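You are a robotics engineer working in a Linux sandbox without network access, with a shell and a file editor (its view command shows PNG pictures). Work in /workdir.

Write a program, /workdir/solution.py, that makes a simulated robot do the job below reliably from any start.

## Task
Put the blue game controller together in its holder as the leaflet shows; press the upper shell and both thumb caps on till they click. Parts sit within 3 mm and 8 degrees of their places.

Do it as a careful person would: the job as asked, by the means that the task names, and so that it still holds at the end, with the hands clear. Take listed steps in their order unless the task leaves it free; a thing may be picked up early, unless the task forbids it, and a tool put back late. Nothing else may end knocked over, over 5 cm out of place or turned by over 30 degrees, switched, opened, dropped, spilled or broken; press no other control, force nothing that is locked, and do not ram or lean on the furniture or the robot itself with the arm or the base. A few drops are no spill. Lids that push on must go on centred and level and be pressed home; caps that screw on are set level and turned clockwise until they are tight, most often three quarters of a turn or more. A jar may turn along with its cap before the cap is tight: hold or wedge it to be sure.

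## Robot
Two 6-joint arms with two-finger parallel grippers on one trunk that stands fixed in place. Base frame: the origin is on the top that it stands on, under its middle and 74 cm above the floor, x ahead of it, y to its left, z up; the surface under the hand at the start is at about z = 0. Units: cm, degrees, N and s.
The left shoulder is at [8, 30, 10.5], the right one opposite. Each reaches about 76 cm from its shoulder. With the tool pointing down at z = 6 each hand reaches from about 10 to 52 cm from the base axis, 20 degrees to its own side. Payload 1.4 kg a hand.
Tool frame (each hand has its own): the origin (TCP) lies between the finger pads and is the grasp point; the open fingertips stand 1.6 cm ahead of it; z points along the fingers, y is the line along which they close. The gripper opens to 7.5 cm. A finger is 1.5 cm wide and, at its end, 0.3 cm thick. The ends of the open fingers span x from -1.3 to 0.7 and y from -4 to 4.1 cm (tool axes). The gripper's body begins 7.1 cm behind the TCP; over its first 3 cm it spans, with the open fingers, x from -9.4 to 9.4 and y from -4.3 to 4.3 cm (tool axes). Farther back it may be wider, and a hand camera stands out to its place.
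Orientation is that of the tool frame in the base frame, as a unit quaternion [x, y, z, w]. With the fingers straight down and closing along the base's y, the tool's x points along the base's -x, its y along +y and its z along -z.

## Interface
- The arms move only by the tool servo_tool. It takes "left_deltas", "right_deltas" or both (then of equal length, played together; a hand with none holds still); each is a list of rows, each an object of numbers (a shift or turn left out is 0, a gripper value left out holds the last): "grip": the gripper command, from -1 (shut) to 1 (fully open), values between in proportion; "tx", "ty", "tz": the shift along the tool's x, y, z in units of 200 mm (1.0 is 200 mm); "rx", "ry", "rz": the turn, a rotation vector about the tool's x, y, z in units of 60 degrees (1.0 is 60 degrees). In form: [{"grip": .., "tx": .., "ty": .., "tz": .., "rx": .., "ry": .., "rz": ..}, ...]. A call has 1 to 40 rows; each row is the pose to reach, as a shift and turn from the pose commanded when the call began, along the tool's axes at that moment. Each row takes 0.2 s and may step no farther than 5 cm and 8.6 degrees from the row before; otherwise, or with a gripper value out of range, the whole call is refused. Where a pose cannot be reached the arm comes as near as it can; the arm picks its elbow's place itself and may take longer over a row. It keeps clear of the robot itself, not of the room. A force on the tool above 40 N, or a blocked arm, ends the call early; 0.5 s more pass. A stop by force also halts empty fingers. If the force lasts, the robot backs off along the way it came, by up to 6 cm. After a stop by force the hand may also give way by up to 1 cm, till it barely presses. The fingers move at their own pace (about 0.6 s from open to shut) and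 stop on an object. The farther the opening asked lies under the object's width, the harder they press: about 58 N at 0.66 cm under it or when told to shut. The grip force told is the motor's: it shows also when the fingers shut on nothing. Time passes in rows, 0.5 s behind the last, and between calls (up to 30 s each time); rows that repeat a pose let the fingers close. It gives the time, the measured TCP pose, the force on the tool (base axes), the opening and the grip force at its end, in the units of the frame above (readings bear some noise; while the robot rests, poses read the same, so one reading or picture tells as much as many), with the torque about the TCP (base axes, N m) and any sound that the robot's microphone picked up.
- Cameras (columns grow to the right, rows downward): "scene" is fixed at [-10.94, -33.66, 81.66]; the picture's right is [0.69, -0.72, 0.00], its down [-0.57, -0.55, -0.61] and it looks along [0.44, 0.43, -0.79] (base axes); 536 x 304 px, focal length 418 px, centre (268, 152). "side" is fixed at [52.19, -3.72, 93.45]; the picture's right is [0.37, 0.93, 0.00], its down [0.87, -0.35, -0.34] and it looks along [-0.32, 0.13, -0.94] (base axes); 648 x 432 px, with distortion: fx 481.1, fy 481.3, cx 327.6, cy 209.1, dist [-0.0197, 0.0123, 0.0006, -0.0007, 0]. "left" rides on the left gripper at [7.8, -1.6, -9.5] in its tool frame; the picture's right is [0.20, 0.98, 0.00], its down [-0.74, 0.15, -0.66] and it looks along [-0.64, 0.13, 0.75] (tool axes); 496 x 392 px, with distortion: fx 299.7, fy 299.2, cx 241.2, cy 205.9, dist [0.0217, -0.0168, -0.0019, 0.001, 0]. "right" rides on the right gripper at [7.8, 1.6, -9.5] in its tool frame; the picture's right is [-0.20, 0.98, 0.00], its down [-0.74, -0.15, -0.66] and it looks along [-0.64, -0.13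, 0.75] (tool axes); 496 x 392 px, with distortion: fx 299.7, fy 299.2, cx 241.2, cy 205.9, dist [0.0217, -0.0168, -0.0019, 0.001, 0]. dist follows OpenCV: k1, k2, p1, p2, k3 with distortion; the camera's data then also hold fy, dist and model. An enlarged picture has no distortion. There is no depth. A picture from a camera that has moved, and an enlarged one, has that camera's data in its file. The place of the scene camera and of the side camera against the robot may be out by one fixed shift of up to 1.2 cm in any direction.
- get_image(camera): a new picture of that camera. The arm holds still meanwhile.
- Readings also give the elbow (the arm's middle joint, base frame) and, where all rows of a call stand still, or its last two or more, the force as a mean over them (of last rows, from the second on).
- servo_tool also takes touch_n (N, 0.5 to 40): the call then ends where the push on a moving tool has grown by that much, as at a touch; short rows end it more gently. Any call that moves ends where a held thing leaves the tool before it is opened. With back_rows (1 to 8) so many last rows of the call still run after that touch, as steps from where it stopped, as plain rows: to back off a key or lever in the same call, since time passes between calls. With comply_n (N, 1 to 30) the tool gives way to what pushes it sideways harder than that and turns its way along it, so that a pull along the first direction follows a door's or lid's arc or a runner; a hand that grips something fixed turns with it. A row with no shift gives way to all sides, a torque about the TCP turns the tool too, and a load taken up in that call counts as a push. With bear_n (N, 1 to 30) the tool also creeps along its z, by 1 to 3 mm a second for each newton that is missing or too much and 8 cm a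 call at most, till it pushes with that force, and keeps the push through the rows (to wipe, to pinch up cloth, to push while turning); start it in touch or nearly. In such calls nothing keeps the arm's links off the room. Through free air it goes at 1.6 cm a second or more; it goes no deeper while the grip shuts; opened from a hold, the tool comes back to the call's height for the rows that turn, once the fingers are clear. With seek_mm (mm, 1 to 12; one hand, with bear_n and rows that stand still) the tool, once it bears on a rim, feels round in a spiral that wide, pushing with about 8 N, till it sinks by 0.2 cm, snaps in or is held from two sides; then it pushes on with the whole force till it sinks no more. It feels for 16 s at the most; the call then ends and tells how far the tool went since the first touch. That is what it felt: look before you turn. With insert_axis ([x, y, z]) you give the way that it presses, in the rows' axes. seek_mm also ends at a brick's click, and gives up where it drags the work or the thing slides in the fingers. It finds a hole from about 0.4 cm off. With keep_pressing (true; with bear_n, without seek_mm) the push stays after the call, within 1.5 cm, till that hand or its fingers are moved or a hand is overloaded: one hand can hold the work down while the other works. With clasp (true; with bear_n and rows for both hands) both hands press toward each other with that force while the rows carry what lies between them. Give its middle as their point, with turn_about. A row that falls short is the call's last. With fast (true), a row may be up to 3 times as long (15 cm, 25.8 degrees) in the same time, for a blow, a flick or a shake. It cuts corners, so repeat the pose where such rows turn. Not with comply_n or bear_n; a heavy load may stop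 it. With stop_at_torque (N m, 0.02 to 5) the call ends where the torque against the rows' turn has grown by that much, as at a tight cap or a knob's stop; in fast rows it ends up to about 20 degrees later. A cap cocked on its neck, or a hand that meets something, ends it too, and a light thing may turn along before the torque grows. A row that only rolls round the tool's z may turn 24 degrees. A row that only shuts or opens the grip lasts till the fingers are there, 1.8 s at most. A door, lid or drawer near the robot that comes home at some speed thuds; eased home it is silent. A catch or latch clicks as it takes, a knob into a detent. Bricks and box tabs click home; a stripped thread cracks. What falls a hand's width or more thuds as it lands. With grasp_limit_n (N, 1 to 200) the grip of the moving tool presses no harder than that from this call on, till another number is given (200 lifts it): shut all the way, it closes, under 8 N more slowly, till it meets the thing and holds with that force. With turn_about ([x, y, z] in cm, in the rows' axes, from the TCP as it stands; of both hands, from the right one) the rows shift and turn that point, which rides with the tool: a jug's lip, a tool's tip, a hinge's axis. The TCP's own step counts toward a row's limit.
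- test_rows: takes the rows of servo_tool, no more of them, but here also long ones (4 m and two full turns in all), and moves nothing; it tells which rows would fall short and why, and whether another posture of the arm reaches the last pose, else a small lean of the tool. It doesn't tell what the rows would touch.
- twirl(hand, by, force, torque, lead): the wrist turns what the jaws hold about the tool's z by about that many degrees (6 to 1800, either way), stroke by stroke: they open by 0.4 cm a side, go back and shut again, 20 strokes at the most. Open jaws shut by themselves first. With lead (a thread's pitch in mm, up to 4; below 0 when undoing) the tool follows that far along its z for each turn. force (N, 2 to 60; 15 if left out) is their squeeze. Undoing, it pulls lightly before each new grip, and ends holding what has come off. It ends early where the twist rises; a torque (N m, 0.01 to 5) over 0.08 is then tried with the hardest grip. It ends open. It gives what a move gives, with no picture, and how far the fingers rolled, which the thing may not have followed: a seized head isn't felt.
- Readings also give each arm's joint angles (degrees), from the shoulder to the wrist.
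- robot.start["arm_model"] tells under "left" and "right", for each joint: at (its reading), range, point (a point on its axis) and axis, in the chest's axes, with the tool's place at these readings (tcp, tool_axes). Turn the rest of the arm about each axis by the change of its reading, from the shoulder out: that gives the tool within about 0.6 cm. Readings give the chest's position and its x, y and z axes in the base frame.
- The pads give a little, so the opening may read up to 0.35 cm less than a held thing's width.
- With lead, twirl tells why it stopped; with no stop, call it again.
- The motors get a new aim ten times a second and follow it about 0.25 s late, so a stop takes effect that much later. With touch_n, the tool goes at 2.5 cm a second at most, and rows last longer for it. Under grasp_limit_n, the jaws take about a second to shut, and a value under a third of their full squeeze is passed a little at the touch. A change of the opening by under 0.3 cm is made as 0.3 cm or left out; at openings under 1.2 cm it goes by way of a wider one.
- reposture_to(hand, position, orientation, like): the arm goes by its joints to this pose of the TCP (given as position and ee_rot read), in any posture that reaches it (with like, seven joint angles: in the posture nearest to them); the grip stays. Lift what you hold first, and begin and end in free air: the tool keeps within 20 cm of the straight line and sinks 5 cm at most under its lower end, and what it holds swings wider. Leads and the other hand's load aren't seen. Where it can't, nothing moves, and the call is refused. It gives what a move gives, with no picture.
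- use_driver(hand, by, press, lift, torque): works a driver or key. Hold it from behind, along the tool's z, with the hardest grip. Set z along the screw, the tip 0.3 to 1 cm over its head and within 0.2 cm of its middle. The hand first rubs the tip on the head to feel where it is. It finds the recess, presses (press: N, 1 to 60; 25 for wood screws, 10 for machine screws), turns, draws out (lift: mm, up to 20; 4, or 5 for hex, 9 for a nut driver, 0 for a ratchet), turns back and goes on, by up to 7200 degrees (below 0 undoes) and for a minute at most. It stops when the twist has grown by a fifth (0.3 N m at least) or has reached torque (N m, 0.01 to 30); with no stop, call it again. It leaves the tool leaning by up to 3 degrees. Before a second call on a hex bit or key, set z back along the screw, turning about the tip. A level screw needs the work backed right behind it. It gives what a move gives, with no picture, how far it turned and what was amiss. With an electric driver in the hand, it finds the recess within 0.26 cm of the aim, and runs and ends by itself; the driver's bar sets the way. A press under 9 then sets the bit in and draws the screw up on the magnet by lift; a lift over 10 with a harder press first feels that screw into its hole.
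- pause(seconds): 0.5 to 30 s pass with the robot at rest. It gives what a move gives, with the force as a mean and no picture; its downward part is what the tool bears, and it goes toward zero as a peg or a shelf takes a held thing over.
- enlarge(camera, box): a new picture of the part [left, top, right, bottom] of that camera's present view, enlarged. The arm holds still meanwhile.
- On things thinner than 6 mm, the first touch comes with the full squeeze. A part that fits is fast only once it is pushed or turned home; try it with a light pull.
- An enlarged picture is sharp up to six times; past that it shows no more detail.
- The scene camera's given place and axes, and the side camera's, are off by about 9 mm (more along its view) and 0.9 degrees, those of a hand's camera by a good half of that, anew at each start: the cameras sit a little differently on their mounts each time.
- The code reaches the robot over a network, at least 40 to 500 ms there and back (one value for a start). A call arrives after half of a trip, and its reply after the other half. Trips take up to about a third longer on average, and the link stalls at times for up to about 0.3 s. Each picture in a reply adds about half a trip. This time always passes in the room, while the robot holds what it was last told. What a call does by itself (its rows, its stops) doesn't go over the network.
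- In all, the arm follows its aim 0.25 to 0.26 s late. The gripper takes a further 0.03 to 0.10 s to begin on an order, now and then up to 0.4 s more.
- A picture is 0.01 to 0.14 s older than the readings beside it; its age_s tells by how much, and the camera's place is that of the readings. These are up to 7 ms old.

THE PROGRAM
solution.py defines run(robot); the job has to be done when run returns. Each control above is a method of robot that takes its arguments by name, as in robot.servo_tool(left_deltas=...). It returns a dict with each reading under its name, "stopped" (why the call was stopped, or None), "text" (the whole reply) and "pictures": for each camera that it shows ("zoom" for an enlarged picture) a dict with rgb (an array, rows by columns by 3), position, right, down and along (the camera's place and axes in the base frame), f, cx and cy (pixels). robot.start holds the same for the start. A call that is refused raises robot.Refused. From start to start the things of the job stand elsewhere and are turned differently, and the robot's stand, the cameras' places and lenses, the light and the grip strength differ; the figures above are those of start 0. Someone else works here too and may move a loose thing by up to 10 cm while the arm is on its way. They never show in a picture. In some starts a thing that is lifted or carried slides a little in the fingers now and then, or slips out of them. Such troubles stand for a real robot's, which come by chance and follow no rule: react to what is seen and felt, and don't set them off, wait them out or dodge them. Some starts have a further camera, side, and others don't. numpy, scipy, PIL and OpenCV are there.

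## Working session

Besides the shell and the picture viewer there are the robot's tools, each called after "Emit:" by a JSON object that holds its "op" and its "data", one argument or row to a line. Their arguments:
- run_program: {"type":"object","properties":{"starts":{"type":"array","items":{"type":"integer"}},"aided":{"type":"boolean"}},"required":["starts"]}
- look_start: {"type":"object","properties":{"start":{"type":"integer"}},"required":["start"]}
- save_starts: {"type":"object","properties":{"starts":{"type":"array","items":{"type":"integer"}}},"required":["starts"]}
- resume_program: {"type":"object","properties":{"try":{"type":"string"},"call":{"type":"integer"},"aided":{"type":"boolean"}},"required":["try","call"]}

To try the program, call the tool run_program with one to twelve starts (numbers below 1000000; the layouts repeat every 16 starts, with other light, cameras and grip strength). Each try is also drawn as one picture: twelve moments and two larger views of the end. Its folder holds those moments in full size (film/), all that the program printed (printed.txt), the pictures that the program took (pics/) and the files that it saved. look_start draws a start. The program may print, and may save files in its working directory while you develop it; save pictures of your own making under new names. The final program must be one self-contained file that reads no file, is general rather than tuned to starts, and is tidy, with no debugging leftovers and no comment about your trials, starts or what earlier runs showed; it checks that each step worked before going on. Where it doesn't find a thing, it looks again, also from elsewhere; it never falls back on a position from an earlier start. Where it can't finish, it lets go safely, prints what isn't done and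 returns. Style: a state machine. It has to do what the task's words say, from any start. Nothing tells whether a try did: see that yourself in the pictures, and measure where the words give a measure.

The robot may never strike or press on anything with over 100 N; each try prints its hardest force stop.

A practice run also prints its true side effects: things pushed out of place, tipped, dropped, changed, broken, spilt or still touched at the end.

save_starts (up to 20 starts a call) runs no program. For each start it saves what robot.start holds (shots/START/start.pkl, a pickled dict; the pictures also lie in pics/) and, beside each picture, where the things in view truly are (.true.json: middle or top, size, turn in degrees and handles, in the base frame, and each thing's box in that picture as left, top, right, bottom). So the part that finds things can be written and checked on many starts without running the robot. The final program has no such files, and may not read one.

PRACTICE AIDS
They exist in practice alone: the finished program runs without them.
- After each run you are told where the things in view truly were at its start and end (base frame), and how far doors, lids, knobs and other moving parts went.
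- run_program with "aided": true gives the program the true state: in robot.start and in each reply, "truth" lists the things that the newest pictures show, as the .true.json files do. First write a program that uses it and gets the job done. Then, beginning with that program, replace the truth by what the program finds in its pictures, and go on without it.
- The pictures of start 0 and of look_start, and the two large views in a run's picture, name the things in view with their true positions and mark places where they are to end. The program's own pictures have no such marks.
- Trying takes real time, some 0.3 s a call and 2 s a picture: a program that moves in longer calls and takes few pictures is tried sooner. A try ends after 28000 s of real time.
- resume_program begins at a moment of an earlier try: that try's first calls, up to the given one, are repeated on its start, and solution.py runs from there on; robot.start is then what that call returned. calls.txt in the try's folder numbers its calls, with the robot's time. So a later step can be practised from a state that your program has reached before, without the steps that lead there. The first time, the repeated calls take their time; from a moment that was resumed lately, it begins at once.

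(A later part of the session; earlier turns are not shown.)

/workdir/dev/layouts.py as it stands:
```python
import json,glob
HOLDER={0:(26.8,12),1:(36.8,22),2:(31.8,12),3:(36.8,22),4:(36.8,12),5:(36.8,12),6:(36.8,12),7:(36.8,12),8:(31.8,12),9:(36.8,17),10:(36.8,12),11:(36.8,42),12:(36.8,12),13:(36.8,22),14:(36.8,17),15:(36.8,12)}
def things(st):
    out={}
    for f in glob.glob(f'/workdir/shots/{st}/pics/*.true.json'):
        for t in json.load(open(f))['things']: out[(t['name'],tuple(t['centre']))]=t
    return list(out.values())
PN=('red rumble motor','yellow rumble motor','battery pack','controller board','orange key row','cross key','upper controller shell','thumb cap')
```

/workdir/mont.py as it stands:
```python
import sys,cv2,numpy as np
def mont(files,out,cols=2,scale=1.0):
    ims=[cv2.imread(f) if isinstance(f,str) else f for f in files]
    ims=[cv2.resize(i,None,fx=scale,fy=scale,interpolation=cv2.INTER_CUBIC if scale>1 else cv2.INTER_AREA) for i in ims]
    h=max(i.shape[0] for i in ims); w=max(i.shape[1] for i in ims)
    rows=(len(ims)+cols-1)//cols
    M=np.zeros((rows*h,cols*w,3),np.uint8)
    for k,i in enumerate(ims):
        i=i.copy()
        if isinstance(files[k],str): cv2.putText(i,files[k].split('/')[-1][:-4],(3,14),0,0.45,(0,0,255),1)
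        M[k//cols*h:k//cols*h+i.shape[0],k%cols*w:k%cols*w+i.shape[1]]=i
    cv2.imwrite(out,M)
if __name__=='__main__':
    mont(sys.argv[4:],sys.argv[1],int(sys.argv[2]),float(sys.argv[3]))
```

```bash
cd /workdir && cat src/j_job.py dev/tail.py dev/r.py dev/load.py
```

```text
# ---------------------------------------------------------------- the state machine

class Setback(Exception):
    """A step didn't work."""


class Job:
    """Each state is a method that does one step, checks it and returns the next state."""

    def __init__(self, robot):
        self.bench = Bench(robot)
        self.hand = self.bench.left
        self.part = self.move = self.grip = None
        self.setbacks = self.moves = 0

    def run(self):
        state = self.find_holder
        while state is not None:
            try:
                state = state()
            except Setback as setback:
                print(f"{self.part.name if self.part else 'holder'}: {setback}")
                state = self.recover

    # ------------------------------------------------ states: finding things

    def find_holder(self):
        bench = self.bench
        for hand in (bench.left, bench.right):
            hand.calibrate()
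        for _ in range(3):
            if any(bench.find_holder(camera) for camera in (*bench.cameras, bench.left, bench.right)):
                return self.take_bearings
            for hand in (bench.left, bench.right):
                hand.go(raised(hand.pose, 6))
        return self.give_up

    def take_bearings(self):
        """Look at the holder from above, and from now on reckon with the place that the hand sees."""
        bench, hand = self.bench, self.bench.left
        self.travel(hand, bench.holder @ flat(0, 0, 13, -FACING_YAW) @ DOWN, FULL_OPENING)
        if not hand.calibrated:
            hand.calibrate()
        fit = bench.sight_holder(hand, hand.look(), 6.0)
        if fit is None:
            raise Setback("the hand camera doesn't show it")
        hand.anchor(fit, bench.holder)
        bench.put_holder(flat(*(hand.read - hand.pose)[:2, 3]) @ bench.holder)
        hand.error[:2] = 0
        return self.survey

    def survey(self):
        """Look over the whole work area, for the parts and for free room."""
        self.bench.search(self.bench.left)
        for count, hand in enumerate(self.tour(), 1):
            self.bench.search(hand)
            if count >= 3 and not self.bench.missing():
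                break
        return self.next_part

    def next_part(self):
        self.part = next((part for part in self.bench.parts if part.name not in self.bench.built), None)
        self.setbacks = self.moves = 0
        if self.part is None:
            return self.finish
        return self.search if self.part.pose is None else self.plan

    def search(self):
        """Look for the part again: from where the hand is, with the fixed cameras, and on a tour."""
        for camera in itertools.chain([self.hand], self.bench.cameras, self.tour(), self.bench.cameras):
            self.bench.search(camera)
            if self.part.pose is not None:
                return self.plan
        raise Setback("not found")

    # ------------------------------------------------ states: fetching a part

    def plan(self):
        self.moves += 1
        self.move = Planner(self.bench, self.part).choose(to_seat=True)
        if self.move is None or self.moves > 14:
            print(f"{self.part.name}: no way to fetch it")
            return self.give_up
        return self.approach

    def approach(self):
        """Hover over the part, and see that it still lies there and can be taken as planned."""
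        bench, move, part = self.bench, self.move, self.move.part
        planned = bench.room(move.hand, part).cost(move.source @ move.grasp, move.opening, HOVER)
        self.travel(move.hand, self.hovering(move.source @ move.grasp), move.opening)
        if not self.hand.calibrated:
            self.hand.calibrate()
        fit = bench.locate(self.hand, part.mesh, apply(move.source, part.middle), 3.0, part.yaws + yaw_of(move.source))
        if fit.score < part.least_score:
            part.pose = None
            raise Setback("it no longer lies where it was seen")
        self.take_note(fit)
        bench.chart(self.hand, self.hand.look())
        move.source = min(part.turned(part.pose), key=lambda T: abs(wrap(yaw_of(T) - yaw_of(move.source))))
        if bench.room(self.hand, part).cost(move.source @ move.grasp, move.opening, HOVER) > planned + 6:
            return self.plan
        part.pose = move.source
        return self.grasp

    def grasp(self):
        """Come down on the part in stages, with a look after each, shut the fingers and lift it."""
        hand, move, part = self.hand, self.move, self.move.part
        for rise in (self.hover_height() - 1.0, part.size[2] + 0.6 - move.hold.tip, 0.1):
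            self.check(hand.go(backed(part.pose @ move.grasp, rise), pace=3.0 if rise > 1.5 else 1.0))
            view = hand.look(apply(part.pose, part.middle), norm(part.size) + 1)
            fit = close_fit([view], part.mesh, part.pose, self.bench.slack(hand, part.size, part.round), hand.in_front(), 16)
            if fit.score < 0.25:
                part.pose = None
                raise Setback("it has gone from under the hand")
            self.take_note(fit)
        self.check(hand.settle(part.pose @ move.grasp))
        self.grip = inv(hand.pose) @ part.pose
        self.grip[1, 3] -= apply(self.grip, (*move.hold.middle, move.hold.tip))[1]
        hand.set_fingers(0, grasp_limit_n=move.part.squeeze)
        self.check_hold()
        self.fit_held(hand.look(self.held_middle(), norm(part.size) + 1))
        part.pose = None
        self.check(hand.go(self.hovering(hand.pose), pace=1.5, gain=0.0))
        self.check_hold()
        return self.carry if move.spot is None else self.set_aside

    def set_aside(self):
        """Set the part down on a free spot."""
        hand, move = self.hand, self.move
        self.travel(hand, self.hovering(move.spot @ inv(self.grip)))
        self.check_hold()
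        self.fit_held(hand.look(self.held_middle(), norm(move.part.size) + 1))
        goal = move.spot @ inv(self.grip)
        self.check(hand.settle(raised(goal, 1.0), within=0.15))
        hand.go(raised(goal, -0.45), pace=0.3, gain=0.0)
        move.part.pose = flat(*(hand.pose @ self.grip)[:2, 3], 0, yaw_of(move.spot))
        self.let_go(move.opening)
        return self.search if self.part.pose is None else self.plan

    # ------------------------------------------------ states: seating a part

    def carry(self):
        self.travel(self.hand, self.hovering(self.over_seat(0)))
        self.check_hold()
        self.measure(wide=True)
        return self.insert

    def insert(self):
        """Line the part up just over its seat and lower it; where it catches, try again."""
        hand, part = self.hand, self.part
        hover = part.entry + 0.3
        self.check(hand.go(self.over_seat(hover + 0.3), pace=1.0))
        for gain in (0.9, 0.7, 0.5, 0.5):
            self.check(hand.go(self.over_seat(hover), gain=gain))
            miss = self.measure()
            if gain < 0.9 and norm(miss[:2]) < 0.08 and norm(miss[3:]) < 1.0:
                break
        gain = 0.4
        for attempt in range(8):
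            hand.go(self.over_seat(hover), gain=gain)
            hand.go(self.over_seat(-0.45), pace=0.4, gain=0.0)
            miss = self.measure()
            if part.clicks:
                return self.press
            if miss[2] < 0.29:
                return self.release
            gain = np.array([0.5, 0.5, 0, 0, 0, 0.5])
        raise Setback("it doesn't go into its seat")

    def press(self):
        return None

    def release(self):
        self.hand.go(self.over_seat(0.1), gain=0.0)
        self.let_go(self.move.hold.width + 0.6)
        return self.inspect

    def inspect(self):
        """See that the part sits in its place."""
        bench, hand, part = self.bench, self.hand, self.part
        hand.set_fingers(FULL_OPENING)
        views = [hand.look(), hand.look(apply(self.seat(), part.middle), norm(part.size) + 3)]
        guides, others = bench.assembly(part.guides)
        front = hand.in_front()
        fit = close_fit(views, guides, bench.holder, (1, 1, *hand.doubt, 3), front + others + [(part.mesh, self.seat())])
        if fit.score > 0.3:
            hand.anchor(fit, bench.holder)
            for view in views:
                view.pose = hand.pose @ hand.mount
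        others = hand.in_front() + bench.assembly(["plate"])[1]
        fit = close_fit(views[1:], part.mesh, self.seat(), (0.2, 0.2, 0.2, 3, 3, 0.01 if part.round else 3), others)
        miss = step_between(self.seat(), fit.pose)
        if fit.score < 0.3 or norm(miss[:3]) > 0.25 or norm(miss[3:]) > 6:
            raise Setback("it isn't in its place")
        bench.built[part.name] = (part.mesh, inv(bench.holder) @ fit.pose)
        return self.next_part

    # ------------------------------------------------ states: ending

    def recover(self):
        """After a setback: get the hand clear, and go on from what there is."""
        self.setbacks += 1
        if self.setbacks > 6 or self.part is None:
            return self.give_up
        if self.grip is not None:
            self.let_go(self.move.opening)
        else:
            self.hand.go(self.hovering(self.hand.pose))
        return self.search if self.part.pose is None else self.plan

    def give_up(self):
        print("not done:", ", ".join(part.name for part in self.bench.parts if part.name not in self.bench.built))
        return None

    def finish(self):
        self.hand.go(raised(self.hand.pose, 5))
        print("the controller is assembled")
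        return None

    # ------------------------------------------------ moving

    @staticmethod
    def check(stopped):
        if stopped:
            raise Setback(stopped)

    def check_hold(self):
        if abs(self.hand.opening - self.move.hold.width + 0.1) > 0.35:
            raise Setback(f"the fingers hold {self.hand.opening:.1f} cm, not {self.move.hold.width:.1f}")

    def hover_height(self):
        return max(self.bench.assembly_height() + 2.0, HOVER) - self.move.hold.tip

    def hovering(self, tool):
        """The pose over a tool pose at which the fingers and what they hold clear all things on the table."""
        low = apply(tool, (0, 0, FINGER_TIP))[2]
        if self.grip is not None:
            low = min(low, apply(tool @ self.grip, self.move.part.outline)[:, 2].min())
        return backed(tool, max(max(self.bench.assembly_height() + 2.0, HOVER) - low, 0.0))

    def travel(self, hand, goal, opening=None):
        """Take a hand to a pose over the table; the other one goes home first."""
        if hand is not self.hand:
            self.travel(self.hand, self.hand.home, FULL_OPENING)
            self.hand = hand
        way = self.bench.room(hand, loose=False).route(goal, opening or hand.opening)
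        if way is None:
            raise Setback("no free way")
        self.check(hand.play(way, opening) or hand.go(goal))

    def tour(self):
        """Take the hands round until their cameras have had the whole work area in view."""
        unseen = self.bench.work_area()
        for _ in range(8):
            viewpoint = self.bench.viewpoint(unseen)
            if viewpoint is None:
                return
            hand, goal, shown = viewpoint
            self.travel(hand, goal, FULL_OPENING)
            unseen &= ~shown
            yield hand

    def let_go(self, opening):
        """Open the fingers and draw them out."""
        hand, self.grip = self.hand, None
        hand.set_fingers(opening)
        hand.go(backed(hand.pose, 1.5), pace=0.75, gain=0.0)
        hand.go(self.hovering(backed(hand.pose, 1.5)))

    # ------------------------------------------------ measuring

    def seat(self):
        return self.bench.holder @ self.part.seat

    def over_seat(self, height):
        """The tool's pose at which the held part is so high over its seat."""
        return raised(self.seat(), height) @ inv(self.grip)

    def held_middle(self):
        return apply(self.hand.pose @ self.grip, self.move.part.middle)

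    def take_note(self, fit):
        """Take over a close fit of the part on the table; if it lies flat, it also tells the hand's error."""
        part, before = self.move.part, self.hand.pose
        if part.broad and (tilt_of(fit.pose) > 5.5 or fit.pose[2, 3] > 0.75):
            part.pose = fit.pose
            return
        self.hand.anchor(fit, flat(*fit.pose[:2, 3], 0, yaw_of(fit.pose)))
        self.hand.error[:2] += self.hand.swing(before)[:2, :2].T @ (before - self.hand.pose)[:2, 3]
        part.pose = self.hand.pose @ inv(before) @ fit.pose

    def fit_held(self, view, others=()):
        """See how the part sits in the fingers."""
        hand, part = self.hand, self.move.part
        slack = (0.3, 0.3, 0.3, *((0.7, 0.7, 0.01) if part.round else (2, 2, 3)))
        fit = close_fit([view], part.mesh, hand.pose @ self.grip, slack, hand.in_front() + list(others))
        if fit.score < 0.2:
            raise Setback("it doesn't show between the fingers")
        self.grip = inv(hand.pose) @ fit.pose
        return fit

    def measure(self, wide=False):
        """Fit the held part and its guides in the same pictures.  Gives the step from its seat to the part."""
        bench, hand, part = self.bench, self.hand, self.part
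        views = [hand.look(), hand.look(self.held_middle(), min(norm(part.size) + 2, 13))]
        guides, others = bench.assembly(part.guides)
        held = self.fit_held(views[1], others + [(guides, bench.holder)])
        others += hand.in_front() + [(part.mesh, held.pose)]
        start = bench.holder
        if wide:
            start = sweep(views[0], guides, [start @ flat(yaw=yaw) for yaw in (-3, 0, 3)], 2.0, others)[0][1]
        fit = close_fit(views, guides, start, (1, 1, *hand.doubt, 3), others, 12 if wide else 6)
        if fit.score < 0.3:
            raise Setback("the holder doesn't show as it should")
        hand.anchor(fit, bench.holder)
        return step_between(self.seat(), hand.pose @ self.grip)


def run(robot):
    Job(robot).run()


# ======== dev tail: logging, checkpoints
import pickle, time, os, glob, sys
np.set_printoptions(precision=2,suppress=True,linewidth=200)
NAMES={'red motor':'red rumble motor','yellow motor':'yellow rumble motor','battery':'battery pack','board':'controller board','key row':'orange key row','cross key':'cross key','upper shell':'upper controller shell','left thumb cap':'thumb cap','right thumb cap':'thumb cap'}
class D: n=0; calls=0; t0=time.time(); job=None; state=''; fits=[]; log=open('log.txt','w'); truth={}; stop=None; cpu=0
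def L(*a): print(f'[{D.calls} {time.time()-D.t0:.0f}s]',*a,file=D.log,flush=True)
_print=print
def print(*a,**k):
    if 'file' not in k: L('PRINT',*a)
    _print(*a,**k)
def vpack(v): return dict(jpg=cv2.imencode('.png',np.clip(v.rgb,0,255).astype('u1'))[1],f=v.f,centre=v.centre,pose=v.pose.copy())
def shot(tag,views,placed):
    ims=[]
    for v in views:
        im=np.clip(255*(np.maximum(v.rgb,0)/255)**0.8,0,255).astype('u1')[...,::-1].copy()
        for k,(mesh,T) in enumerate(placed[:1]):
            e=Edges(v,mesh,T,list(placed[1:]),spacing=4)
            if len(e):
                e.search(3); g,b=e.match(T,1.2)
                for p,bb in zip(e.pixels,b): im[int(round(p[1])),int(round(p[0]))]=(0,255,0) if bb>0.4 else (0,0,255)
        ims.append(cv2.resize(im,(496,392)))
    D.n+=1; os.makedirs('f',exist_ok=True); name='f/%03d_%s'%(D.n,tag.replace(' ','_')); cv2.imwrite(name+'.jpg',np.hstack(ims)); return name
def mname(mesh):
    for p in D.job.bench.parts:
        if p.mesh is mesh: return p.name
    return 'assembly'
_close_fit=close_fit
def close_fit(views,mesh,guess,slack,others=(),*a,**k):
    f=_close_fit(views,mesh,guess,slack,others,*a,**k); f.args=(views,mesh,guess,slack,others)
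    if sys._getframe(1).f_code.co_name not in ('<genexpr>','<listcomp>','locate'): note(f,sys._getframe(1).f_code.co_name)
    return f
def note(f,who,extra=''):
    views,mesh,guess,slack,others=f.args
    name=shot(f'{who}_{mname(mesh)}_{f.score:.2f}',views,[(mesh,f.pose),*others])
    pickle.dump(dict(views=[vpack(v) for v in views],mesh=vars(mesh),guess=guess,slack=slack,others=[(vars(m),T) for m,T in others],pose=f.pose),open(name+'.pkl','wb'))
    L(f'   #{D.n} {who} {mname(mesh)} score {f.score:.2f} n {f.count} at',f.pose[:3,3],f'yaw {yaw_of(f.pose):.1f} tilt {tilt_of(f.pose):.1f} moved',step_between(guess,f.pose),extra)
_locate=Bench.locate
def locate(s,*a,**k):
    f=_locate(s,*a,**k); note(f,'locate',a[0].name); return f
Bench.locate=locate
_measure=Job.measure
def measure(s,*a,**k):
    m=_measure(s,*a,**k); L('  miss',m,'F',s.hand.force,'grip',step_between(np.eye(4),s.move.grasp@s.grip),'err',s.hand.error); return m
Job.measure=measure
_top=TopView.__init__
def top(s,view,shown):
    _top(s,view,shown); im=np.clip(view.sample(view.project(CELLS)[0]),0,255).astype('u1')[...,::-1]*shown[...,None]; c=np.zeros_like(im); c[shown&s.bare]=(60,90,60)
    for t,col in dict(warm=(0,140,255),blue=(255,80,0),green=(0,255,0),light=(255,255,255),dark=(255,0,255)).items(): c[shown&s.tints[t]]=col
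    D.n+=1; os.makedirs('f',exist_ok=True); cv2.imwrite('f/%03d_top.png'%D.n,np.hstack([im[::-1,::-1],c[::-1,::-1]])); pickle.dump(dict(view=vpack(view),shown=shown),open('f/%03d_top.pkl'%D.n,'wb'))
TopView.__init__=top
class Spy:
    def __init__(s,r): s.r=r; s.start=r.start; s.Refused=r.Refused
    def __getattr__(s,n):
        def call(**k):
            t=time.time(); out=getattr(s.r,n)(**k); D.calls+=1; D.cpu+=time.time()-t
            for t in out.get('truth',[]) or []: D.truth[t['name']]=t
            if out.get('stopped'): L('  STOP',out['stopped'])
            x=[p for p in out['text'].split('\n') if not p.startswith(('clock','left_','right_','chest','left joints','right joints'))]
            if n=='servo_tool' and x: L('  SAYS',x)
            return out
        return call
def save(job,name):
    b=job.bench; m=job.move; H=lambda h:dict(error=h.error,doubt=h.doubt,mount=h.mount,home=h.home,aim=h.aim,calibrated=h.calibrated)
    d=dict(state=name,calls=D.calls,holder=b.holder,built={k:T for k,(_,T) in b.built.items()},free=b.free,taken=b.taken,poses=[p.pose for p in b.parts],
           left=H(b.left),right=H(b.right),hand=job.hand.name,part=job.part and job.part.name,start=D.start,cams={c.name:c.lens.pose for c in b.cameras},
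           job={k:v for k,v in vars(job).items() if k not in ('bench','hand','part','move','find_holder')},
           move=m and dict(part=m.part.name,hand=m.hand.name,hold=vars(m.hold),rest={k:v for k,v in vars(m).items() if k not in ('part','hand','hold')}))
    os.makedirs('ck',exist_ok=True); pickle.dump({k:v for k,v in d.items() if k!='start'},open('ck/%04d.pkl'%D.calls,'wb'))
def restore(job,d,reply):
    b=job.bench; P={p.name:p for p in b.parts}
    if d['holder'] is not None: b.put_holder(d['holder'])
    for k,T in d['built'].items(): b.built[k]=(P[k].mesh if k in P else b.built[k][0],T)
    b.free,b.taken=d['free'],d['taken']
    for p,T in zip(b.parts,d['poses']): p.pose=T
    for c in b.cameras: c.lens.pose=d['cams'][c.name]
    for n in ('left','right'):
        h=getattr(b,n)
        if reply is not None: h.note(reply); h.aim=h.read
        vars(h).update(d[n])
    job.hand=getattr(b,d['hand']); job.part=P.get(d['part']); vars(job).update(d['job'])
    if d['move']:
        m=d['move']; job.move=Move.__new__(Move); vars(job.move).update(m['rest']); job.move.part=P[m['part']]; job.move.hand=getattr(b,m['hand'])
        job.move.hold=Hold.__new__(Hold); vars(job.move.hold).update(m['hold'])
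    D.calls=d['calls']
def wrap_state(name):
    f=getattr(Job,name)
    def g(s):
        L('==',name,s.part.name if s.part else '',f'(robot {D.cpu:.0f}s)'); save(s,name)
        if D.stop and D.stop(s,name): return None
        r=f(s)
        if name=='plan' and s.move: m=s.move; L('  move',m.hand.name,m.part.name,f'cost {m.cost:.1f}',vars(m.hold),'open',m.opening,'tool yaw %.0f tilt %.0f'%(yaw_of(m.source@m.grasp@inv(DOWN)),180-tilt_of(m.source@m.grasp)),'from',m.source[:3,3],'spot',None if m.spot is None else (m.spot[:2,3],round(yaw_of(m.spot))))
        if name=='survey':
            for p in s.bench.parts: L('  found',p.name,None if p.pose is None else (p.pose[:3,3],round(yaw_of(p.pose))))
        if name=='inspect' and NAMES[s.part.name] in D.truth: t=D.truth[NAMES[s.part.name]]; L('  truth',t['centre'],t['yaw'],t['tilt'],t['foot_top_z'])
        return r
    g.__name__=name; setattr(Job,name,g)
for _n,_f in list(vars(Job).items()):
    if callable(_f) and getattr(_f,'__code__',None) and _f.__code__.co_argcount==1 and _n in STATES if 'STATES' in globals() else _n in ('find_holder','take_bearings','survey','next_part','search','plan','approach','grasp','set_aside','carry','insert','press','release','inspect','recover','give_up','finish','push','review','uncover'): wrap_state(_n)
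RESUME=None
def run(robot):
    spy=Spy(robot); D.start=None
    if robot.start['clock']>0:
        reply=robot.start; spy.start=pickle.load(open(RESUME[0]+'/start.pkl','rb')); pickle.dump(spy.start,open('start.pkl','wb'))
        D.job=job=Job(spy); d=pickle.load(open(RESUME[0]+'/ck/%04d.pkl'%RESUME[1],'rb')); restore(job,d,reply)
        first=getattr(job,RESUME[2] if len(RESUME)>2 else d['state']); job.find_holder=lambda:first
    else:
        pickle.dump(dict(robot.start),open('start.pkl','wb')); D.job=job=Job(spy)
    job.run(); L('END')
RESUME=('/workdir/runs/012_start14',267)
D.stop=lambda s,n: n in ('recover','press')
import pickle,sys,time,json,os,glob
sys.path.insert(0,'/workdir'); sys.path.insert(0,'/workdir/dev')
for f in sorted(glob.glob('/workdir/src/[a-z]_*.py')): exec(compile(open(f).read(),f,'exec'))
from layouts import *
np.set_printoptions(precision=2,suppress=True,linewidth=200)
class FakeRobot:
    def __init__(s,st): s.start=pickle.load(open(f'/workdir/shots/{st}/start.pkl','rb'))
    def get_image(s,camera): return s.start
    def enlarge(s,camera,box):
        v=View(s.start['pictures'][camera]); k=v.width/(box[2]-box[0])
        M=np.float32([[k,0,-k*box[0]+(k-1)/2],[0,k,-k*box[1]+(k-1)/2]])
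        return {'pictures':{'zoom':dict(rgb=cv2.warpAffine(v.rgb,M,(v.width,v.height),flags=cv2.INTER_CUBIC),f=v.f*k,cx=k*(v.centre[0]+.5-box[0]),cy=k*(v.centre[1]+.5-box[1]))}}
def draw(view,placed,gamma=0.8,scale=1):
    im=np.clip(255*(np.maximum(view.rgb,0)/255)**gamma,0,255).astype('u1')[...,::-1].copy()
    if scale!=1: im=cv2.resize(im,None,fx=scale,fy=scale,interpolation=cv2.INTER_CUBIC)
    for k,(mesh,T) in enumerate(placed):
        e=Edges(view,mesh,T,placed[:k]+placed[k+1:],spacing=4)
        if len(e):
            e.search(3); g,b=e.match(T,1.2)
            for p,bb in zip(e.pixels,b): cv2.circle(im,tuple(np.round((p+0.5)*scale-0.5).astype(int)),1 if scale>1.4 else 0,(0,255,0) if bb>0.4 else (0,0,255),-1)
    return im
def grid(ims,cols,path='/tmp/m.png'):
    h=max(i.shape[0] for i in ims); w=max(i.shape[1] for i in ims)
    ims=[np.pad(i,((0,h-i.shape[0]),(0,w-i.shape[1]),(0,0))) for i in ims]
    ims+=[ims[0]*0]*(-len(ims)%cols)
    cv2.imwrite(path,np.vstack([np.hstack(ims[i:i+cols]) for i in range(0,len(ims),cols)]))
```

```bash
cd /workdir && ls runs/016_start14 runs/016_start14/f | head -80; tail -40 runs/016_start14/log.txt | cut -c1-220; cat dev/lib.py dev/models.py
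```

```text
runs/016_start14:
calls.txt
ck
f
film
film.png
log.txt
pics
printed.txt
solution.py
start.pkl

runs/016_start14/f:
001_fit_held_battery_0.69.jpg
001_fit_held_battery_0.69.pkl
002_measure_assembly_0.66.jpg
002_measure_assembly_0.66.pkl
003_fit_held_battery_0.68.jpg
003_fit_held_battery_0.68.pkl
004_measure_assembly_0.66.jpg
004_measure_assembly_0.66.pkl
005_fit_held_battery_0.67.jpg
005_fit_held_battery_0.67.pkl
006_measure_assembly_0.67.jpg
006_measure_assembly_0.67.pkl
007_fit_held_battery_0.67.jpg
007_fit_held_battery_0.67.pkl
008_measure_assembly_0.65.jpg
008_measure_assembly_0.65.pkl
009_inspect_assembly_0.59.jpg
009_inspect_assembly_0.59.pkl
010_inspect_battery_0.76.jpg
010_inspect_battery_0.76.pkl
011_locate_board_0.62.jpg
011_locate_board_0.62.pkl
012_top.pkl
012_top.png
013_grasp_board_0.69.jpg
013_grasp_board_0.69.pkl
014_grasp_board_0.69.jpg
014_grasp_board_0.69.pkl
015_grasp_board_0.65.jpg
015_grasp_board_0.65.pkl
016_fit_held_board_0.65.jpg
016_fit_held_board_0.65.pkl
017_fit_held_board_0.56.jpg
017_fit_held_board_0.56.pkl
018_measure_assembly_0.62.jpg
018_measure_assembly_0.62.pkl
019_fit_held_board_0.56.jpg
019_fit_held_board_0.56.pkl
020_measure_assembly_0.58.jpg
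020_measure_assembly_0.58.pkl
021_fit_held_board_0.55.jpg
021_fit_held_board_0.55.pkl
022_measure_assembly_0.60.jpg
022_measure_assembly_0.60.pkl
023_fit_held_board_0.55.jpg
023_fit_held_board_0.55.pkl
024_measure_assembly_0.59.jpg
024_measure_assembly_0.59.pkl
025_fit_held_board_0.56.jpg
025_fit_held_board_0.56.pkl
026_measure_assembly_0.63.jpg
026_measure_assembly_0.63.pkl
027_inspect_assembly_0.62.jpg
027_inspect_assembly_0.62.pkl
028_inspect_board_0.59.jpg
028_inspect_board_0.59.pkl
029_locate_key_row_0.47.jpg
029_locate_key_row_0.47.pkl
030_top.pkl
030_top.png
031_grasp_key_row_0.35.jpg
031_grasp_key_row_0.35.pkl
032_grasp_key_row_0.32.jpg
032_grasp_key_row_0.32.pkl
033_grasp_key_row_0.31.jpg
033_grasp_key_row_0.31.pkl
034_fit_held_key_row_0.36.jpg
[313 47s]    #19 fit_held board score 0.56 n 713 at [38.55 17.13  3.03] yaw -90.6 tilt 0.2 moved [-0.01 -0.    0.01 -0.06  0.05 -0.04] 
[313 47s]    #20 measure assembly score 0.58 n 1447 at [36.75 17.25  0.03] yaw -90.3 tilt 0.2 moved [ 0.08  0.05  0.03 -0.15 -0.04  0.25] 
[313 47s]   miss [-0.02 -0.12  0.9   0.02 -0.13 -0.26] F [ 2.2  0.1 -0.1] grip [-0.   -0.18 -0.14  0.2  -0.58  0.05] err [-0.06 -0.08  0.15 -0.75 -1.56  2.46]
[316 50s]    #21 fit_held board score 0.55 n 723 at [38.42 17.08  2.91] yaw -91.2 tilt 0.1 moved [-0.   -0.    0.   -0.02  0.03  0.  ] 
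[316 51s]    #22 measure assembly score 0.60 n 1351 at [36.63 17.19 -0.03] yaw -90.7 tilt 0.2 moved [-0.03 -0.01 -0.03  0.12  0.11 -0.17] 
[316 51s]   miss [-0.04 -0.08  0.85 -0.   -0.1  -0.44] F [-0.1 -0.1  1.6] grip [ 0.   -0.18 -0.13  0.17 -0.6   0.05] err [-0.05 -0.05  0.19 -0.82 -1.7   2.63]
[319 53s]    #23 fit_held board score 0.55 n 716 at [38.5  17.24  2.95] yaw -90.8 tilt 0.1 moved [ 0.    0.   -0.    0.05 -0.03  0.02] 
[319 54s]    #24 measure assembly score 0.59 n 1509 at [36.68 17.25  0.01] yaw -90.4 tilt 0.0 moved [ 0.02  0.06  0.01  0.01 -0.01  0.13] 
[319 54s]   miss [-0.01  0.    0.84  0.03 -0.12 -0.43] F [ 0.4 -0.2 -0.9] grip [ 0.   -0.17 -0.14  0.2  -0.55  0.08] err [-0.05 -0.11  0.18 -0.84 -1.69  2.5 ]
[323 59s]    #25 fit_held board score 0.56 n 714 at [38.41 17.23  2.1 ] yaw -90.3 tilt 0.3 moved [-0.01  0.    0.01  0.12 -0.33 -0.01] 
[323 59s]    #26 measure assembly score 0.63 n 1325 at [36.65 17.19 -0.04] yaw -90.3 tilt 0.2 moved [-0.01 -0.01 -0.04 -0.11 -0.18  0.22] 
[323 59s]   miss [-0.06  0.05  0.04 -0.08 -0.04  0.02] F [ 0.  -0.8  3.5] grip [-0.   -0.18 -0.13  0.53 -0.43  0.07] err [-0.02 -0.1   0.22 -0.8  -1.48  2.27]
[323 59s] == release board (robot 52s)
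[327 64s] == inspect board (robot 56s)
[330 66s]    #27 inspect assembly score 0.62 n 1514 at [36.63 17.27  0.06] yaw -90.6 tilt 0.1 moved [-0.03  0.07  0.06  0.04  0.13 -0.02] 
[330 66s]    #28 inspect board score 0.59 n 687 at [38.44 17.22  2.13] yaw -90.6 tilt 0.4 moved [-0.05  0.04  0.03  0.05 -0.36 -0.1 ] 
[330 66s]   truth [38.4, 17.1, 3.2] -90.0 0 [2.1, 4.2]
[330 66s] == next_part board (robot 58s)
[330 66s] == plan key row (robot 58s)
[330 66s]   move left key row cost 0.8 {'yaw': 0, 'width': 0.82, 'tip': 0.7, 'middle': (0, 0)} open 2.42 tool yaw 1 tilt 15 from [45.52  7.59  0.  ] spot (array([24. ,  7.5]), -90)
[330 66s] == approach key row (robot 58s)
[333 69s]    #29 locate key row score 0.47 n 265 at [45.73  7.54 -0.08] yaw -179.0 tilt 0.1 moved [ 0.06  0.03 -0.08  0.05 -0.03  7.77] left
[334 70s] == grasp key row (robot 61s)
[336 71s]    #31 grasp key row score 0.35 n 508 at [45.79  7.66  0.03] yaw 0.9 tilt 0.2 moved [ 0.06  0.12  0.03  0.16 -0.07 -0.07] 
[338 72s]    #32 grasp key row score 0.32 n 483 at [45.79  7.7  -0.04] yaw 1.6 tilt 0.2 moved [ 0.01  0.06 -0.04  0.15 -0.03  0.72] 
[340 73s]    #33 grasp key row score 0.31 n 472 at [45.76  7.56  0.1 ] yaw 1.0 tilt 0.1 moved [-0.03 -0.13  0.1   0.05 -0.09 -0.64] 
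[346 77s]    #34 fit_held key row score 0.36 n 322 at [45.76  7.62 -0.06] yaw 1.8 tilt 2.5 moved [-0.02  0.05 -0.39  2.43 -0.01  0.82] 
[347 79s] == set_aside key row (robot 70s)
[350 84s]    #35 fit_held key row score 0.33 n 318 at [24.11  8.78  6.06] yaw -91.3 tilt 2.2 moved [-0.03 -0.26 -0.18 -1.08  2.03 -1.06] 
[358 91s] == plan key row (robot 82s)
[358 91s]   move left key row cost 0.3 {'yaw': 90, 'width': 4.35, 'tip': 0.75, 'middle': (0.0, 0.0)} open 5.949999999999999 tool yaw -0 tilt 0 from [23.95  7.44  0.  ] spot None
[358 91s] == approach key row (robot 82s)
[361 95s]    #36 locate key row score 0.52 n 336 at [23.73  8.1   0.03] yaw -89.0 tilt 0.0 moved [ 0.02 -0.01  0.03 -0.02 -0.04  0.96] left
[362 96s] == grasp key row (robot 85s)
[364 97s]    #38 grasp key row score 0.46 n 604 at [23.74  8.01  0.02] yaw -89.0 tilt 0.2 moved [ 0.02 -0.09  0.02 -0.1  -0.17  0.07] 
[366 98s]    #39 grasp key row score 0.44 n 595 at [23.62  7.99 -0.01] yaw -89.3 tilt 0.2 moved [-0.09 -0.04 -0.01 -0.06 -0.17 -0.31] 
[368 99s]    #40 grasp key row score 0.42 n 576 at [23.75  8.06  0.03] yaw -88.9 tilt 0.2 moved [ 0.14  0.07  0.03  0.   -0.16  0.34] 
[373 103s] PRINT key row: the fingers hold 4.6 cm, not 4.3
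[373 103s] == recover key row (robot 92s)
[373 103s] END
import pickle,sys,time,json,os
sys.path.insert(0,'/workdir')
from mont import mont
for f in ('src/a_head.py','src/b_mesh.py','src/d_fit.py','dev/models.py'): exec(open('/workdir/'+f).read())
np.set_printoptions(precision=2,suppress=True,linewidth=200)
def draw(view,mesh,T,others=(),scale=2,im=None,crop=False):
    if im is None: im=cv2.resize(np.clip(view.rgb,0,255).astype('u1')[...,::-1],None,fx=scale,fy=scale,interpolation=cv2.INTER_CUBIC)
    e=Edges(view,mesh,T,others,spacing=3)
    if len(e):
        e.search(3); g,b=e.match(T,1.2)
        for p,bb in zip(e.pixels,b):
            q=tuple(np.round((p+0.5)*scale-0.5).astype(int))
            cv2.circle(im,q,1 if scale>1.4 else 0,(0,255,0) if bb>0.4 else (0,0,255),-1)
    return im
def calib(build,par,free,obs,sched=(6,5,4,3,2,1.5,1.2,1,1),psig=0.15,slack=(2,2,2,5,5,5),verbose=True,sig={}):
    """obs: list of dict(views,pose,others[,slack,extra]) ; refines par (dict) and poses in place"""
    p0=dict(par)
    for spread in sched:
        m=build(par); D=[]
        for k in free:
            q=dict(par); q[k]+=1e-3; D.append((build(q).points-m.points)/1e-3)
        D=np.array(D).reshape(len(free),-1,3)
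        n=len(free); N=n+6*len(obs); H=np.zeros((N,N)); g=np.zeros(N); sc=[]
        for j,o in enumerate(obs):
            T=o['pose']; sl=np.r_[0:n,n+6*j:n+6*j+6]
            for v in o['views']:
                e=Edges(v,m,T,o.get('others',()),spacing=3)
                if len(e)<5: continue
                e.search(spread*1.5+1); gap,b=e.match(T,spread); J=e.jacobian(T)
                a,c=m.lines[e.line].T
                dP=D[:,a]*(1-e.share)[None,:,None]+D[:,c]*e.share[None,:,None]
                Jp=np.einsum('kni,ni->nk',dP@T[:3,:3].T,J[:,:3])
                JJ=np.c_[Jp,J]; W=JJ.T*b
                H[np.ix_(sl,sl)]+=W@JJ; g[sl]+=W@gap; sc.append(e.match(T,1.2)[1].mean())
            P=np.diag(1/np.array(o.get('slack',slack),float)**2); s6=sl[n:]
            H[np.ix_(s6,s6)]+=P
            if 'prior' in o: g[s6]+=P@step_between(T,o['prior'])
        for i,k in enumerate(free):
            s=sig.get(k,psig); H[i,i]+=1/s**2*4; g[i]+=(p0[k]-par[k])/s**2*4
        d=np.linalg.solve(H,g)
        for i,k in enumerate(free): par[k]+=d[i]
        for j,o in enumerate(obs): o['pose']=nudged(o['pose'],d[n+6*j:n+6*j+6])
        if verbose: print('spread',spread,'score %.3f'%np.mean(sc),end='; ')
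    sd=np.sqrt(np.diag(np.linalg.inv(H)))[:n]
    print(); print(', '.join(f'{k}={par[k]:.3f}'+('?' if s>0.02 else '') for k,s in zip(free,sd)))
def savepar(name):
    f='/workdir/dev/par.json'; d=json.load(open(f)) if os.path.exists(f) else {}
    d[name]=PAR[name]; json.dump(d,open(f,'w'))
if os.path.exists('/workdir/dev/par.json'):
    for k,v in json.load(open('/workdir/dev/par.json')).items(): PAR[k]={**PAR.get(k,{}),**v}
def topic(v): return dict(rgb=np.clip(v.rgb,0,255).astype('u1'),position=v.pose[:3,3],right=v.pose[:3,0],down=v.pose[:3,1],along=v.pose[:3,2],f=v.f,cx=v.centre[0],cy=v.centre[1])
def rectv(v,T,z,x0,x1,y0,y1,ppc,gain=1.3):
    sys.path.insert(0,'/workdir/dev'); from rect2 import rectp
    return rectp(topic(v),apply(T,[0,0,z]),T[:3,0],-T[:3,1],x0,x1,-y1,-y0,ppc,1,gain)
TABLE=(85,125,100); BLUE=(55,100,170); DEEP_BLUE=(42,78,135); PLATE=(200,200,195); STEEL=(150,150,150)
PAR={}
PAR['holder']=dict(pl=19.0,pw=12.2,pr=1.0,ph=0.6,py=0.0,sx=8.65,sy=5.3,sr=0.37,pinr=0.35,pinr2=0.3,pinh=1.8,pinh1=1.5,p1x=4.5,p1y=4.98,p2y=-1.5,p3x=8.1,p3y=-0.15,p4x=6.3,p4y=-4.95,
  wall=0.24,rim=2.1,floor=0.8,ringx=5.95,ringy=-2.45,ro=1.27,ri=1.05,ringh=1.5,bayy=1.75,bayl=4.95,bayw=3.1,ribt=0.22,ribh=1.25,ribl=4.35,ribs=2.35,
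  postx=3.55,posty1=0.15,posty2=3.25,postr=0.37,posth=2.05,pegr=0.17,pegh=2.5,pegr2=0.1,pegh2=2.7,
  draft=0.0,bar_lo=-1.08,bar_hi=4.55,bar_x=7.5,bar_r=2.2,gx=6.05,gy=-2.65,gr=1.9,kx=7.48,ky=0.9,nx=4.0)
def shell_outline(p):
    a=np.radians(np.linspace(188,368,9))
    grip=np.c_[p['gx']+p['gr']*np.cos(a),p['gy']+p['gr']*np.sin(a)]
    a=np.radians(np.linspace(0,90,6))
    cor=np.c_[p['bar_x']-p['bar_r']+p['bar_r']*np.cos(a),p['bar_hi']-p['bar_r']+p['bar_r']*np.sin(a)]
    half=np.vstack([[p['nx'],p['bar_lo']],grip,[p['kx'],p['ky']],cor])
    if 'v0x' in p: half=np.array([[p[f'v{i}x'],p[f'v{i}y']] for i in range(sum(k[0]=='v' and k[-1]=='x' for k in p))])
    return np.vstack([half,half[::-1]*(-1,1)])
def m_holder(p):
    m=Mesh(); h=p['ph']
    m.prism(PLATE,oblong(p['pl'],p['pw'],0,p['py'],p['pr']),0,h)
    pins=[(0,p['p1y']),(0,p['p2y'])]
    for s in (1,-1):
        for t in (1,-1): m.patch(STEEL,circle(p['sr'],s*p['sx'],p['py']+t*p['sy'],12),h)
        pins+=[(s*p['p1x'],p['p1y']),(s*p['p3x'],p['p3y']),(s*p['p4x'],p['p4y'])]
    for x,y in pins:
        m.loft(PLATE,(circle(p['pinr'],x,y,10),h),(circle(p['pinr2'],x,y,10),p['pinh']))
    o=shell_outline(p); i=inset(o,p['wall']); f=p['floor']
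    m.loft(BLUE,(inset(o,p['draft']),h),(o,p['rim']),(i,p['rim']),(i,f,DEEP_BLUE))
    for s in (1,-1):
        a,b=circle(p['ro'],s*p['ringx'],p['ringy']),circle(p['ri'],s*p['ringx'],p['ringy'])
        m.loft(BLUE,(a,f),(a,p['ringh']),(b,p['ringh']),(b,f+0.01,DEEP_BLUE))
        m.prism(BLUE,oblong(p['ribl'],p['ribt'],0,p['bayy']+s*(p['bayw']+p['ribt'])/2),f,p['ribh'])
        m.prism(BLUE,oblong(p['ribt'],p['ribs'],s*(p['bayl']+p['ribt'])/2,p['bayy']),f,p['ribh'])
        for y in (p['posty1'],p['posty2']): m.prism(BLUE,circle(p['postr'],s*p['postx'],y,12),f,p['posth'])
        c=circle(p['pegr'],s*p['postx'],p['posty2'],10)
        m.loft(BLUE,(c,p['posth']),(c,p['pegh']),(circle(p['pegr2'],s*p['postx'],p['posty2'],10),p['pegh2']))
    return m

BOARD=(30,85,45); GREY=(165,165,165); BLACK=(42,42,44); ORANGE=(225,120,40); WHITE=(205,205,200); BRASS=(150,110,25)
PAR['board']=dict(L=12.4,W=4.4,r=0.6,t=0.16,hx=3.5,hy=1.6,hr=0.23,sqy=-0.65,sqo=2.4,sqr=0.3,sqi=1.4,sqh=0.65,sqf=0.22,ly=1.4,lol=5.6,low=1.45,lor=0.2,lil=5.15,liw=1.0,lh=0.6,lf=0.22,
  jx=5.0,jy=0.3,jb=1.35,jh=1.0,dr=0.42,dh=1.1,sr=0.2,sh=2.0,sh2=2.1,sr2=0.13)
def m_board(p):
    m=Mesh(); t=p['t']
    m.prism(BOARD,oblong(p['L'],p['W'],radius=p['r']),0,t)
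    o=oblong(p['sqo'],p['sqo'],0,p['sqy'],p['sqr']); i=oblong(p['sqi'],p['sqi'],0,p['sqy'],0.01)
    m.loft(GREY,(o,t),(o,p['sqh']),(i,p['sqh']),(i,p['sqf'],(130,130,130)))
    o=oblong(p['lol'],p['low'],0,p['ly'],p['lor']); i=oblong(p['lil'],p['liw'],0,p['ly'],0.01)
    m.loft(GREY,(o,t),(o,p['lh']),(i,p['lh']),(i,p['lf'],(120,120,120)))
    for s in (1,-1):
        x,y=s*p['jx'],p['jy']; b=oblong(p['jb'],p['jb'],x,y)
        m.loft((80,100,85),(b,t),(b,p['jh'],GREY))
        m.prism(BLACK,circle(p['dr'],x,y,12),p['jh'],p['dh'])
        c=circle(p['sr'],x,y,10); m.loft(WHITE,(c,p['dh']),(c,p['sh']),(circle(p['sr2'],x,y,10),p['sh2']))
    return m
for n,w in (('red',0.82),('yellow',0.57)): PAR[n]=dict(r=0.99,h0=0.2,h1=1.45,h2=1.75,h3=1.85,w=w,top=2.3)
def m_motor(p,col):
    c=circle(p['r'],corners=28); w=circle(p['w'],corners=28)
    m=Mesh().loft((60,70,70),(c,0),(c,p['h0'],col),(c,p['h1'],(115,150,135)),(c,p['h2'],(170,170,175)))
    return m.prism(BRASS,w,p['h3'],p['top'])
m_red=lambda p:m_motor(p,(150,45,35))
m_yellow=lambda p:m_motor(p,(160,130,20))
PAR['battery']=dict(L=4.8,W=3.0,r=0.2,h=1.1,sl=4.2,sw=0.5,sy=0.95,dot=0.3)
def m_battery(p):
    o=oblong(p['L'],p['W'],radius=p['r'])
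    m=Mesh().loft(WHITE,(o,0),(o,p['h']))
    for s in (1,-1): m.patch(ORANGE,oblong(p['sl'],p['sw'],0,s*p['sy']),p['h'])
    return m.patch(ORANGE,circle(p['dot'],corners=12),p['h'])
PAR['keys']=dict(L=5.0,W=0.9,h=0.55,pitch=1.15,k=0.88,kw=0.8,h1=1.5,top=1.7,ch=0.12)
def m_keys(p):
    b=oblong(p['L'],p['W']); m=Mesh().loft(BLACK,(b,0),(b,p['h'],(60,58,60)))
    for k in (-1.5,-0.5,0.5,1.5):
        x=k*p['pitch']; o=oblong(p['k'],p['kw'],x)
        m.loft((180,95,30),(o,p['h']),(o,p['h1'],(205,108,35)),(inset(o,p['ch']),p['top'],(235,128,45)))
    return m
PAR['cross']=dict(plug=1.3,f0=0.4,f1=0.6,fr=1.25,L=2.1,W=0.75,top=1.7,h1=1.5,ch=0.12)
def m_cross(p):
    m=Mesh().prism((190,185,165),oblong(p['plug'],p['plug']),0,p['f0']).prism((195,190,170),circle(p['fr'],corners=24),p['f0'],p['f1'])
    o=cross(p['L'],p['W'])
    return m.loft((190,185,165),(o,p['f1']),(o,p['h1'],(205,200,180)),(inset(o,p['ch']),p['top'],(230,225,200)))
PAR['cap']=dict(stem=0.56,h1=1.0,r=1.0,h2=1.58,top=1.7,rt=0.88)
def m_cap(p):
    c=lambda r:circle(r,corners=24)
    return Mesh().loft(BLACK,(c(p['stem']),0),(c(p['stem']),p['h1']),(c(p['r']),p['h1']),(c(p['r']),p['h2'],(48,48,50)),(c(p['rt']),p['top'],(58,58,60)))
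PAR['upper']=dict(top=1.8,grow=0.0,jx=5.0,jy=2.1,jr=0.68,cy=1.15,cl=2.3,cw=0.95,ly=3.2,ll=4.6,lw=1.05)
def m_upper(p):
    o=inset(shell_outline(PAR['holder']),-p['grow']); t=p['top']; DARK=(25,35,35)
    m=Mesh().prism((65,110,185),o,0,t)
    for s in (1,-1): m.patch(DARK,circle(p['jr'],s*p['jx'],p['jy']),t)
    return m.patch(DARK,cross(p['cl'],p['cw'],0,p['cy']),t).patch(DARK,oblong(p['ll'],p['lw'],0,p['ly']),t)

PAR['finger']=dict(x0=0.7,x1=0.7,x2=0.7,x3=0.7,b0=-0.5,b1=-2.6,b2=-5.5,b3=-9.2,t0=0.3,t1=0.75,t2=1.6,t3=2.3,ztip=1.6,z1=-0.8,z2=-3.0,z3=-4.9,i0=0.0,i3=0.0)
def m_finger(p,width,m=None):
    m=m or Mesh()
    for s in (1,-1):
        rings=[]
        for k,z in ((3,-7.5),(3,p['z3']),(2,p['z2']),(1,p['z1']),(0,p['ztip'])):
            i=p['i0']+(p['i3']-p['i0'])*(1.6-z)/6.5
            t=p[f't{k}']; x=p['x0']+(p['x3']-p['x0'])*(1.6-z)/6.5
            rings.append((oblong(x-p[f'b{k}'],t-i,(x+p[f'b{k}'])/2,s*(width/2+(t+i)/2)),z))
        m.loft(BLACK,*rings)
    return m
```

```bash
cd /workdir && python3 mont.py /tmp/m.png 3 1.0 runs/016_start14/f/03[1-689]*.jpg runs/016_start14/f/040*.jpg runs/016_start14/f/029*.jpg
```

```text
(no output)
```

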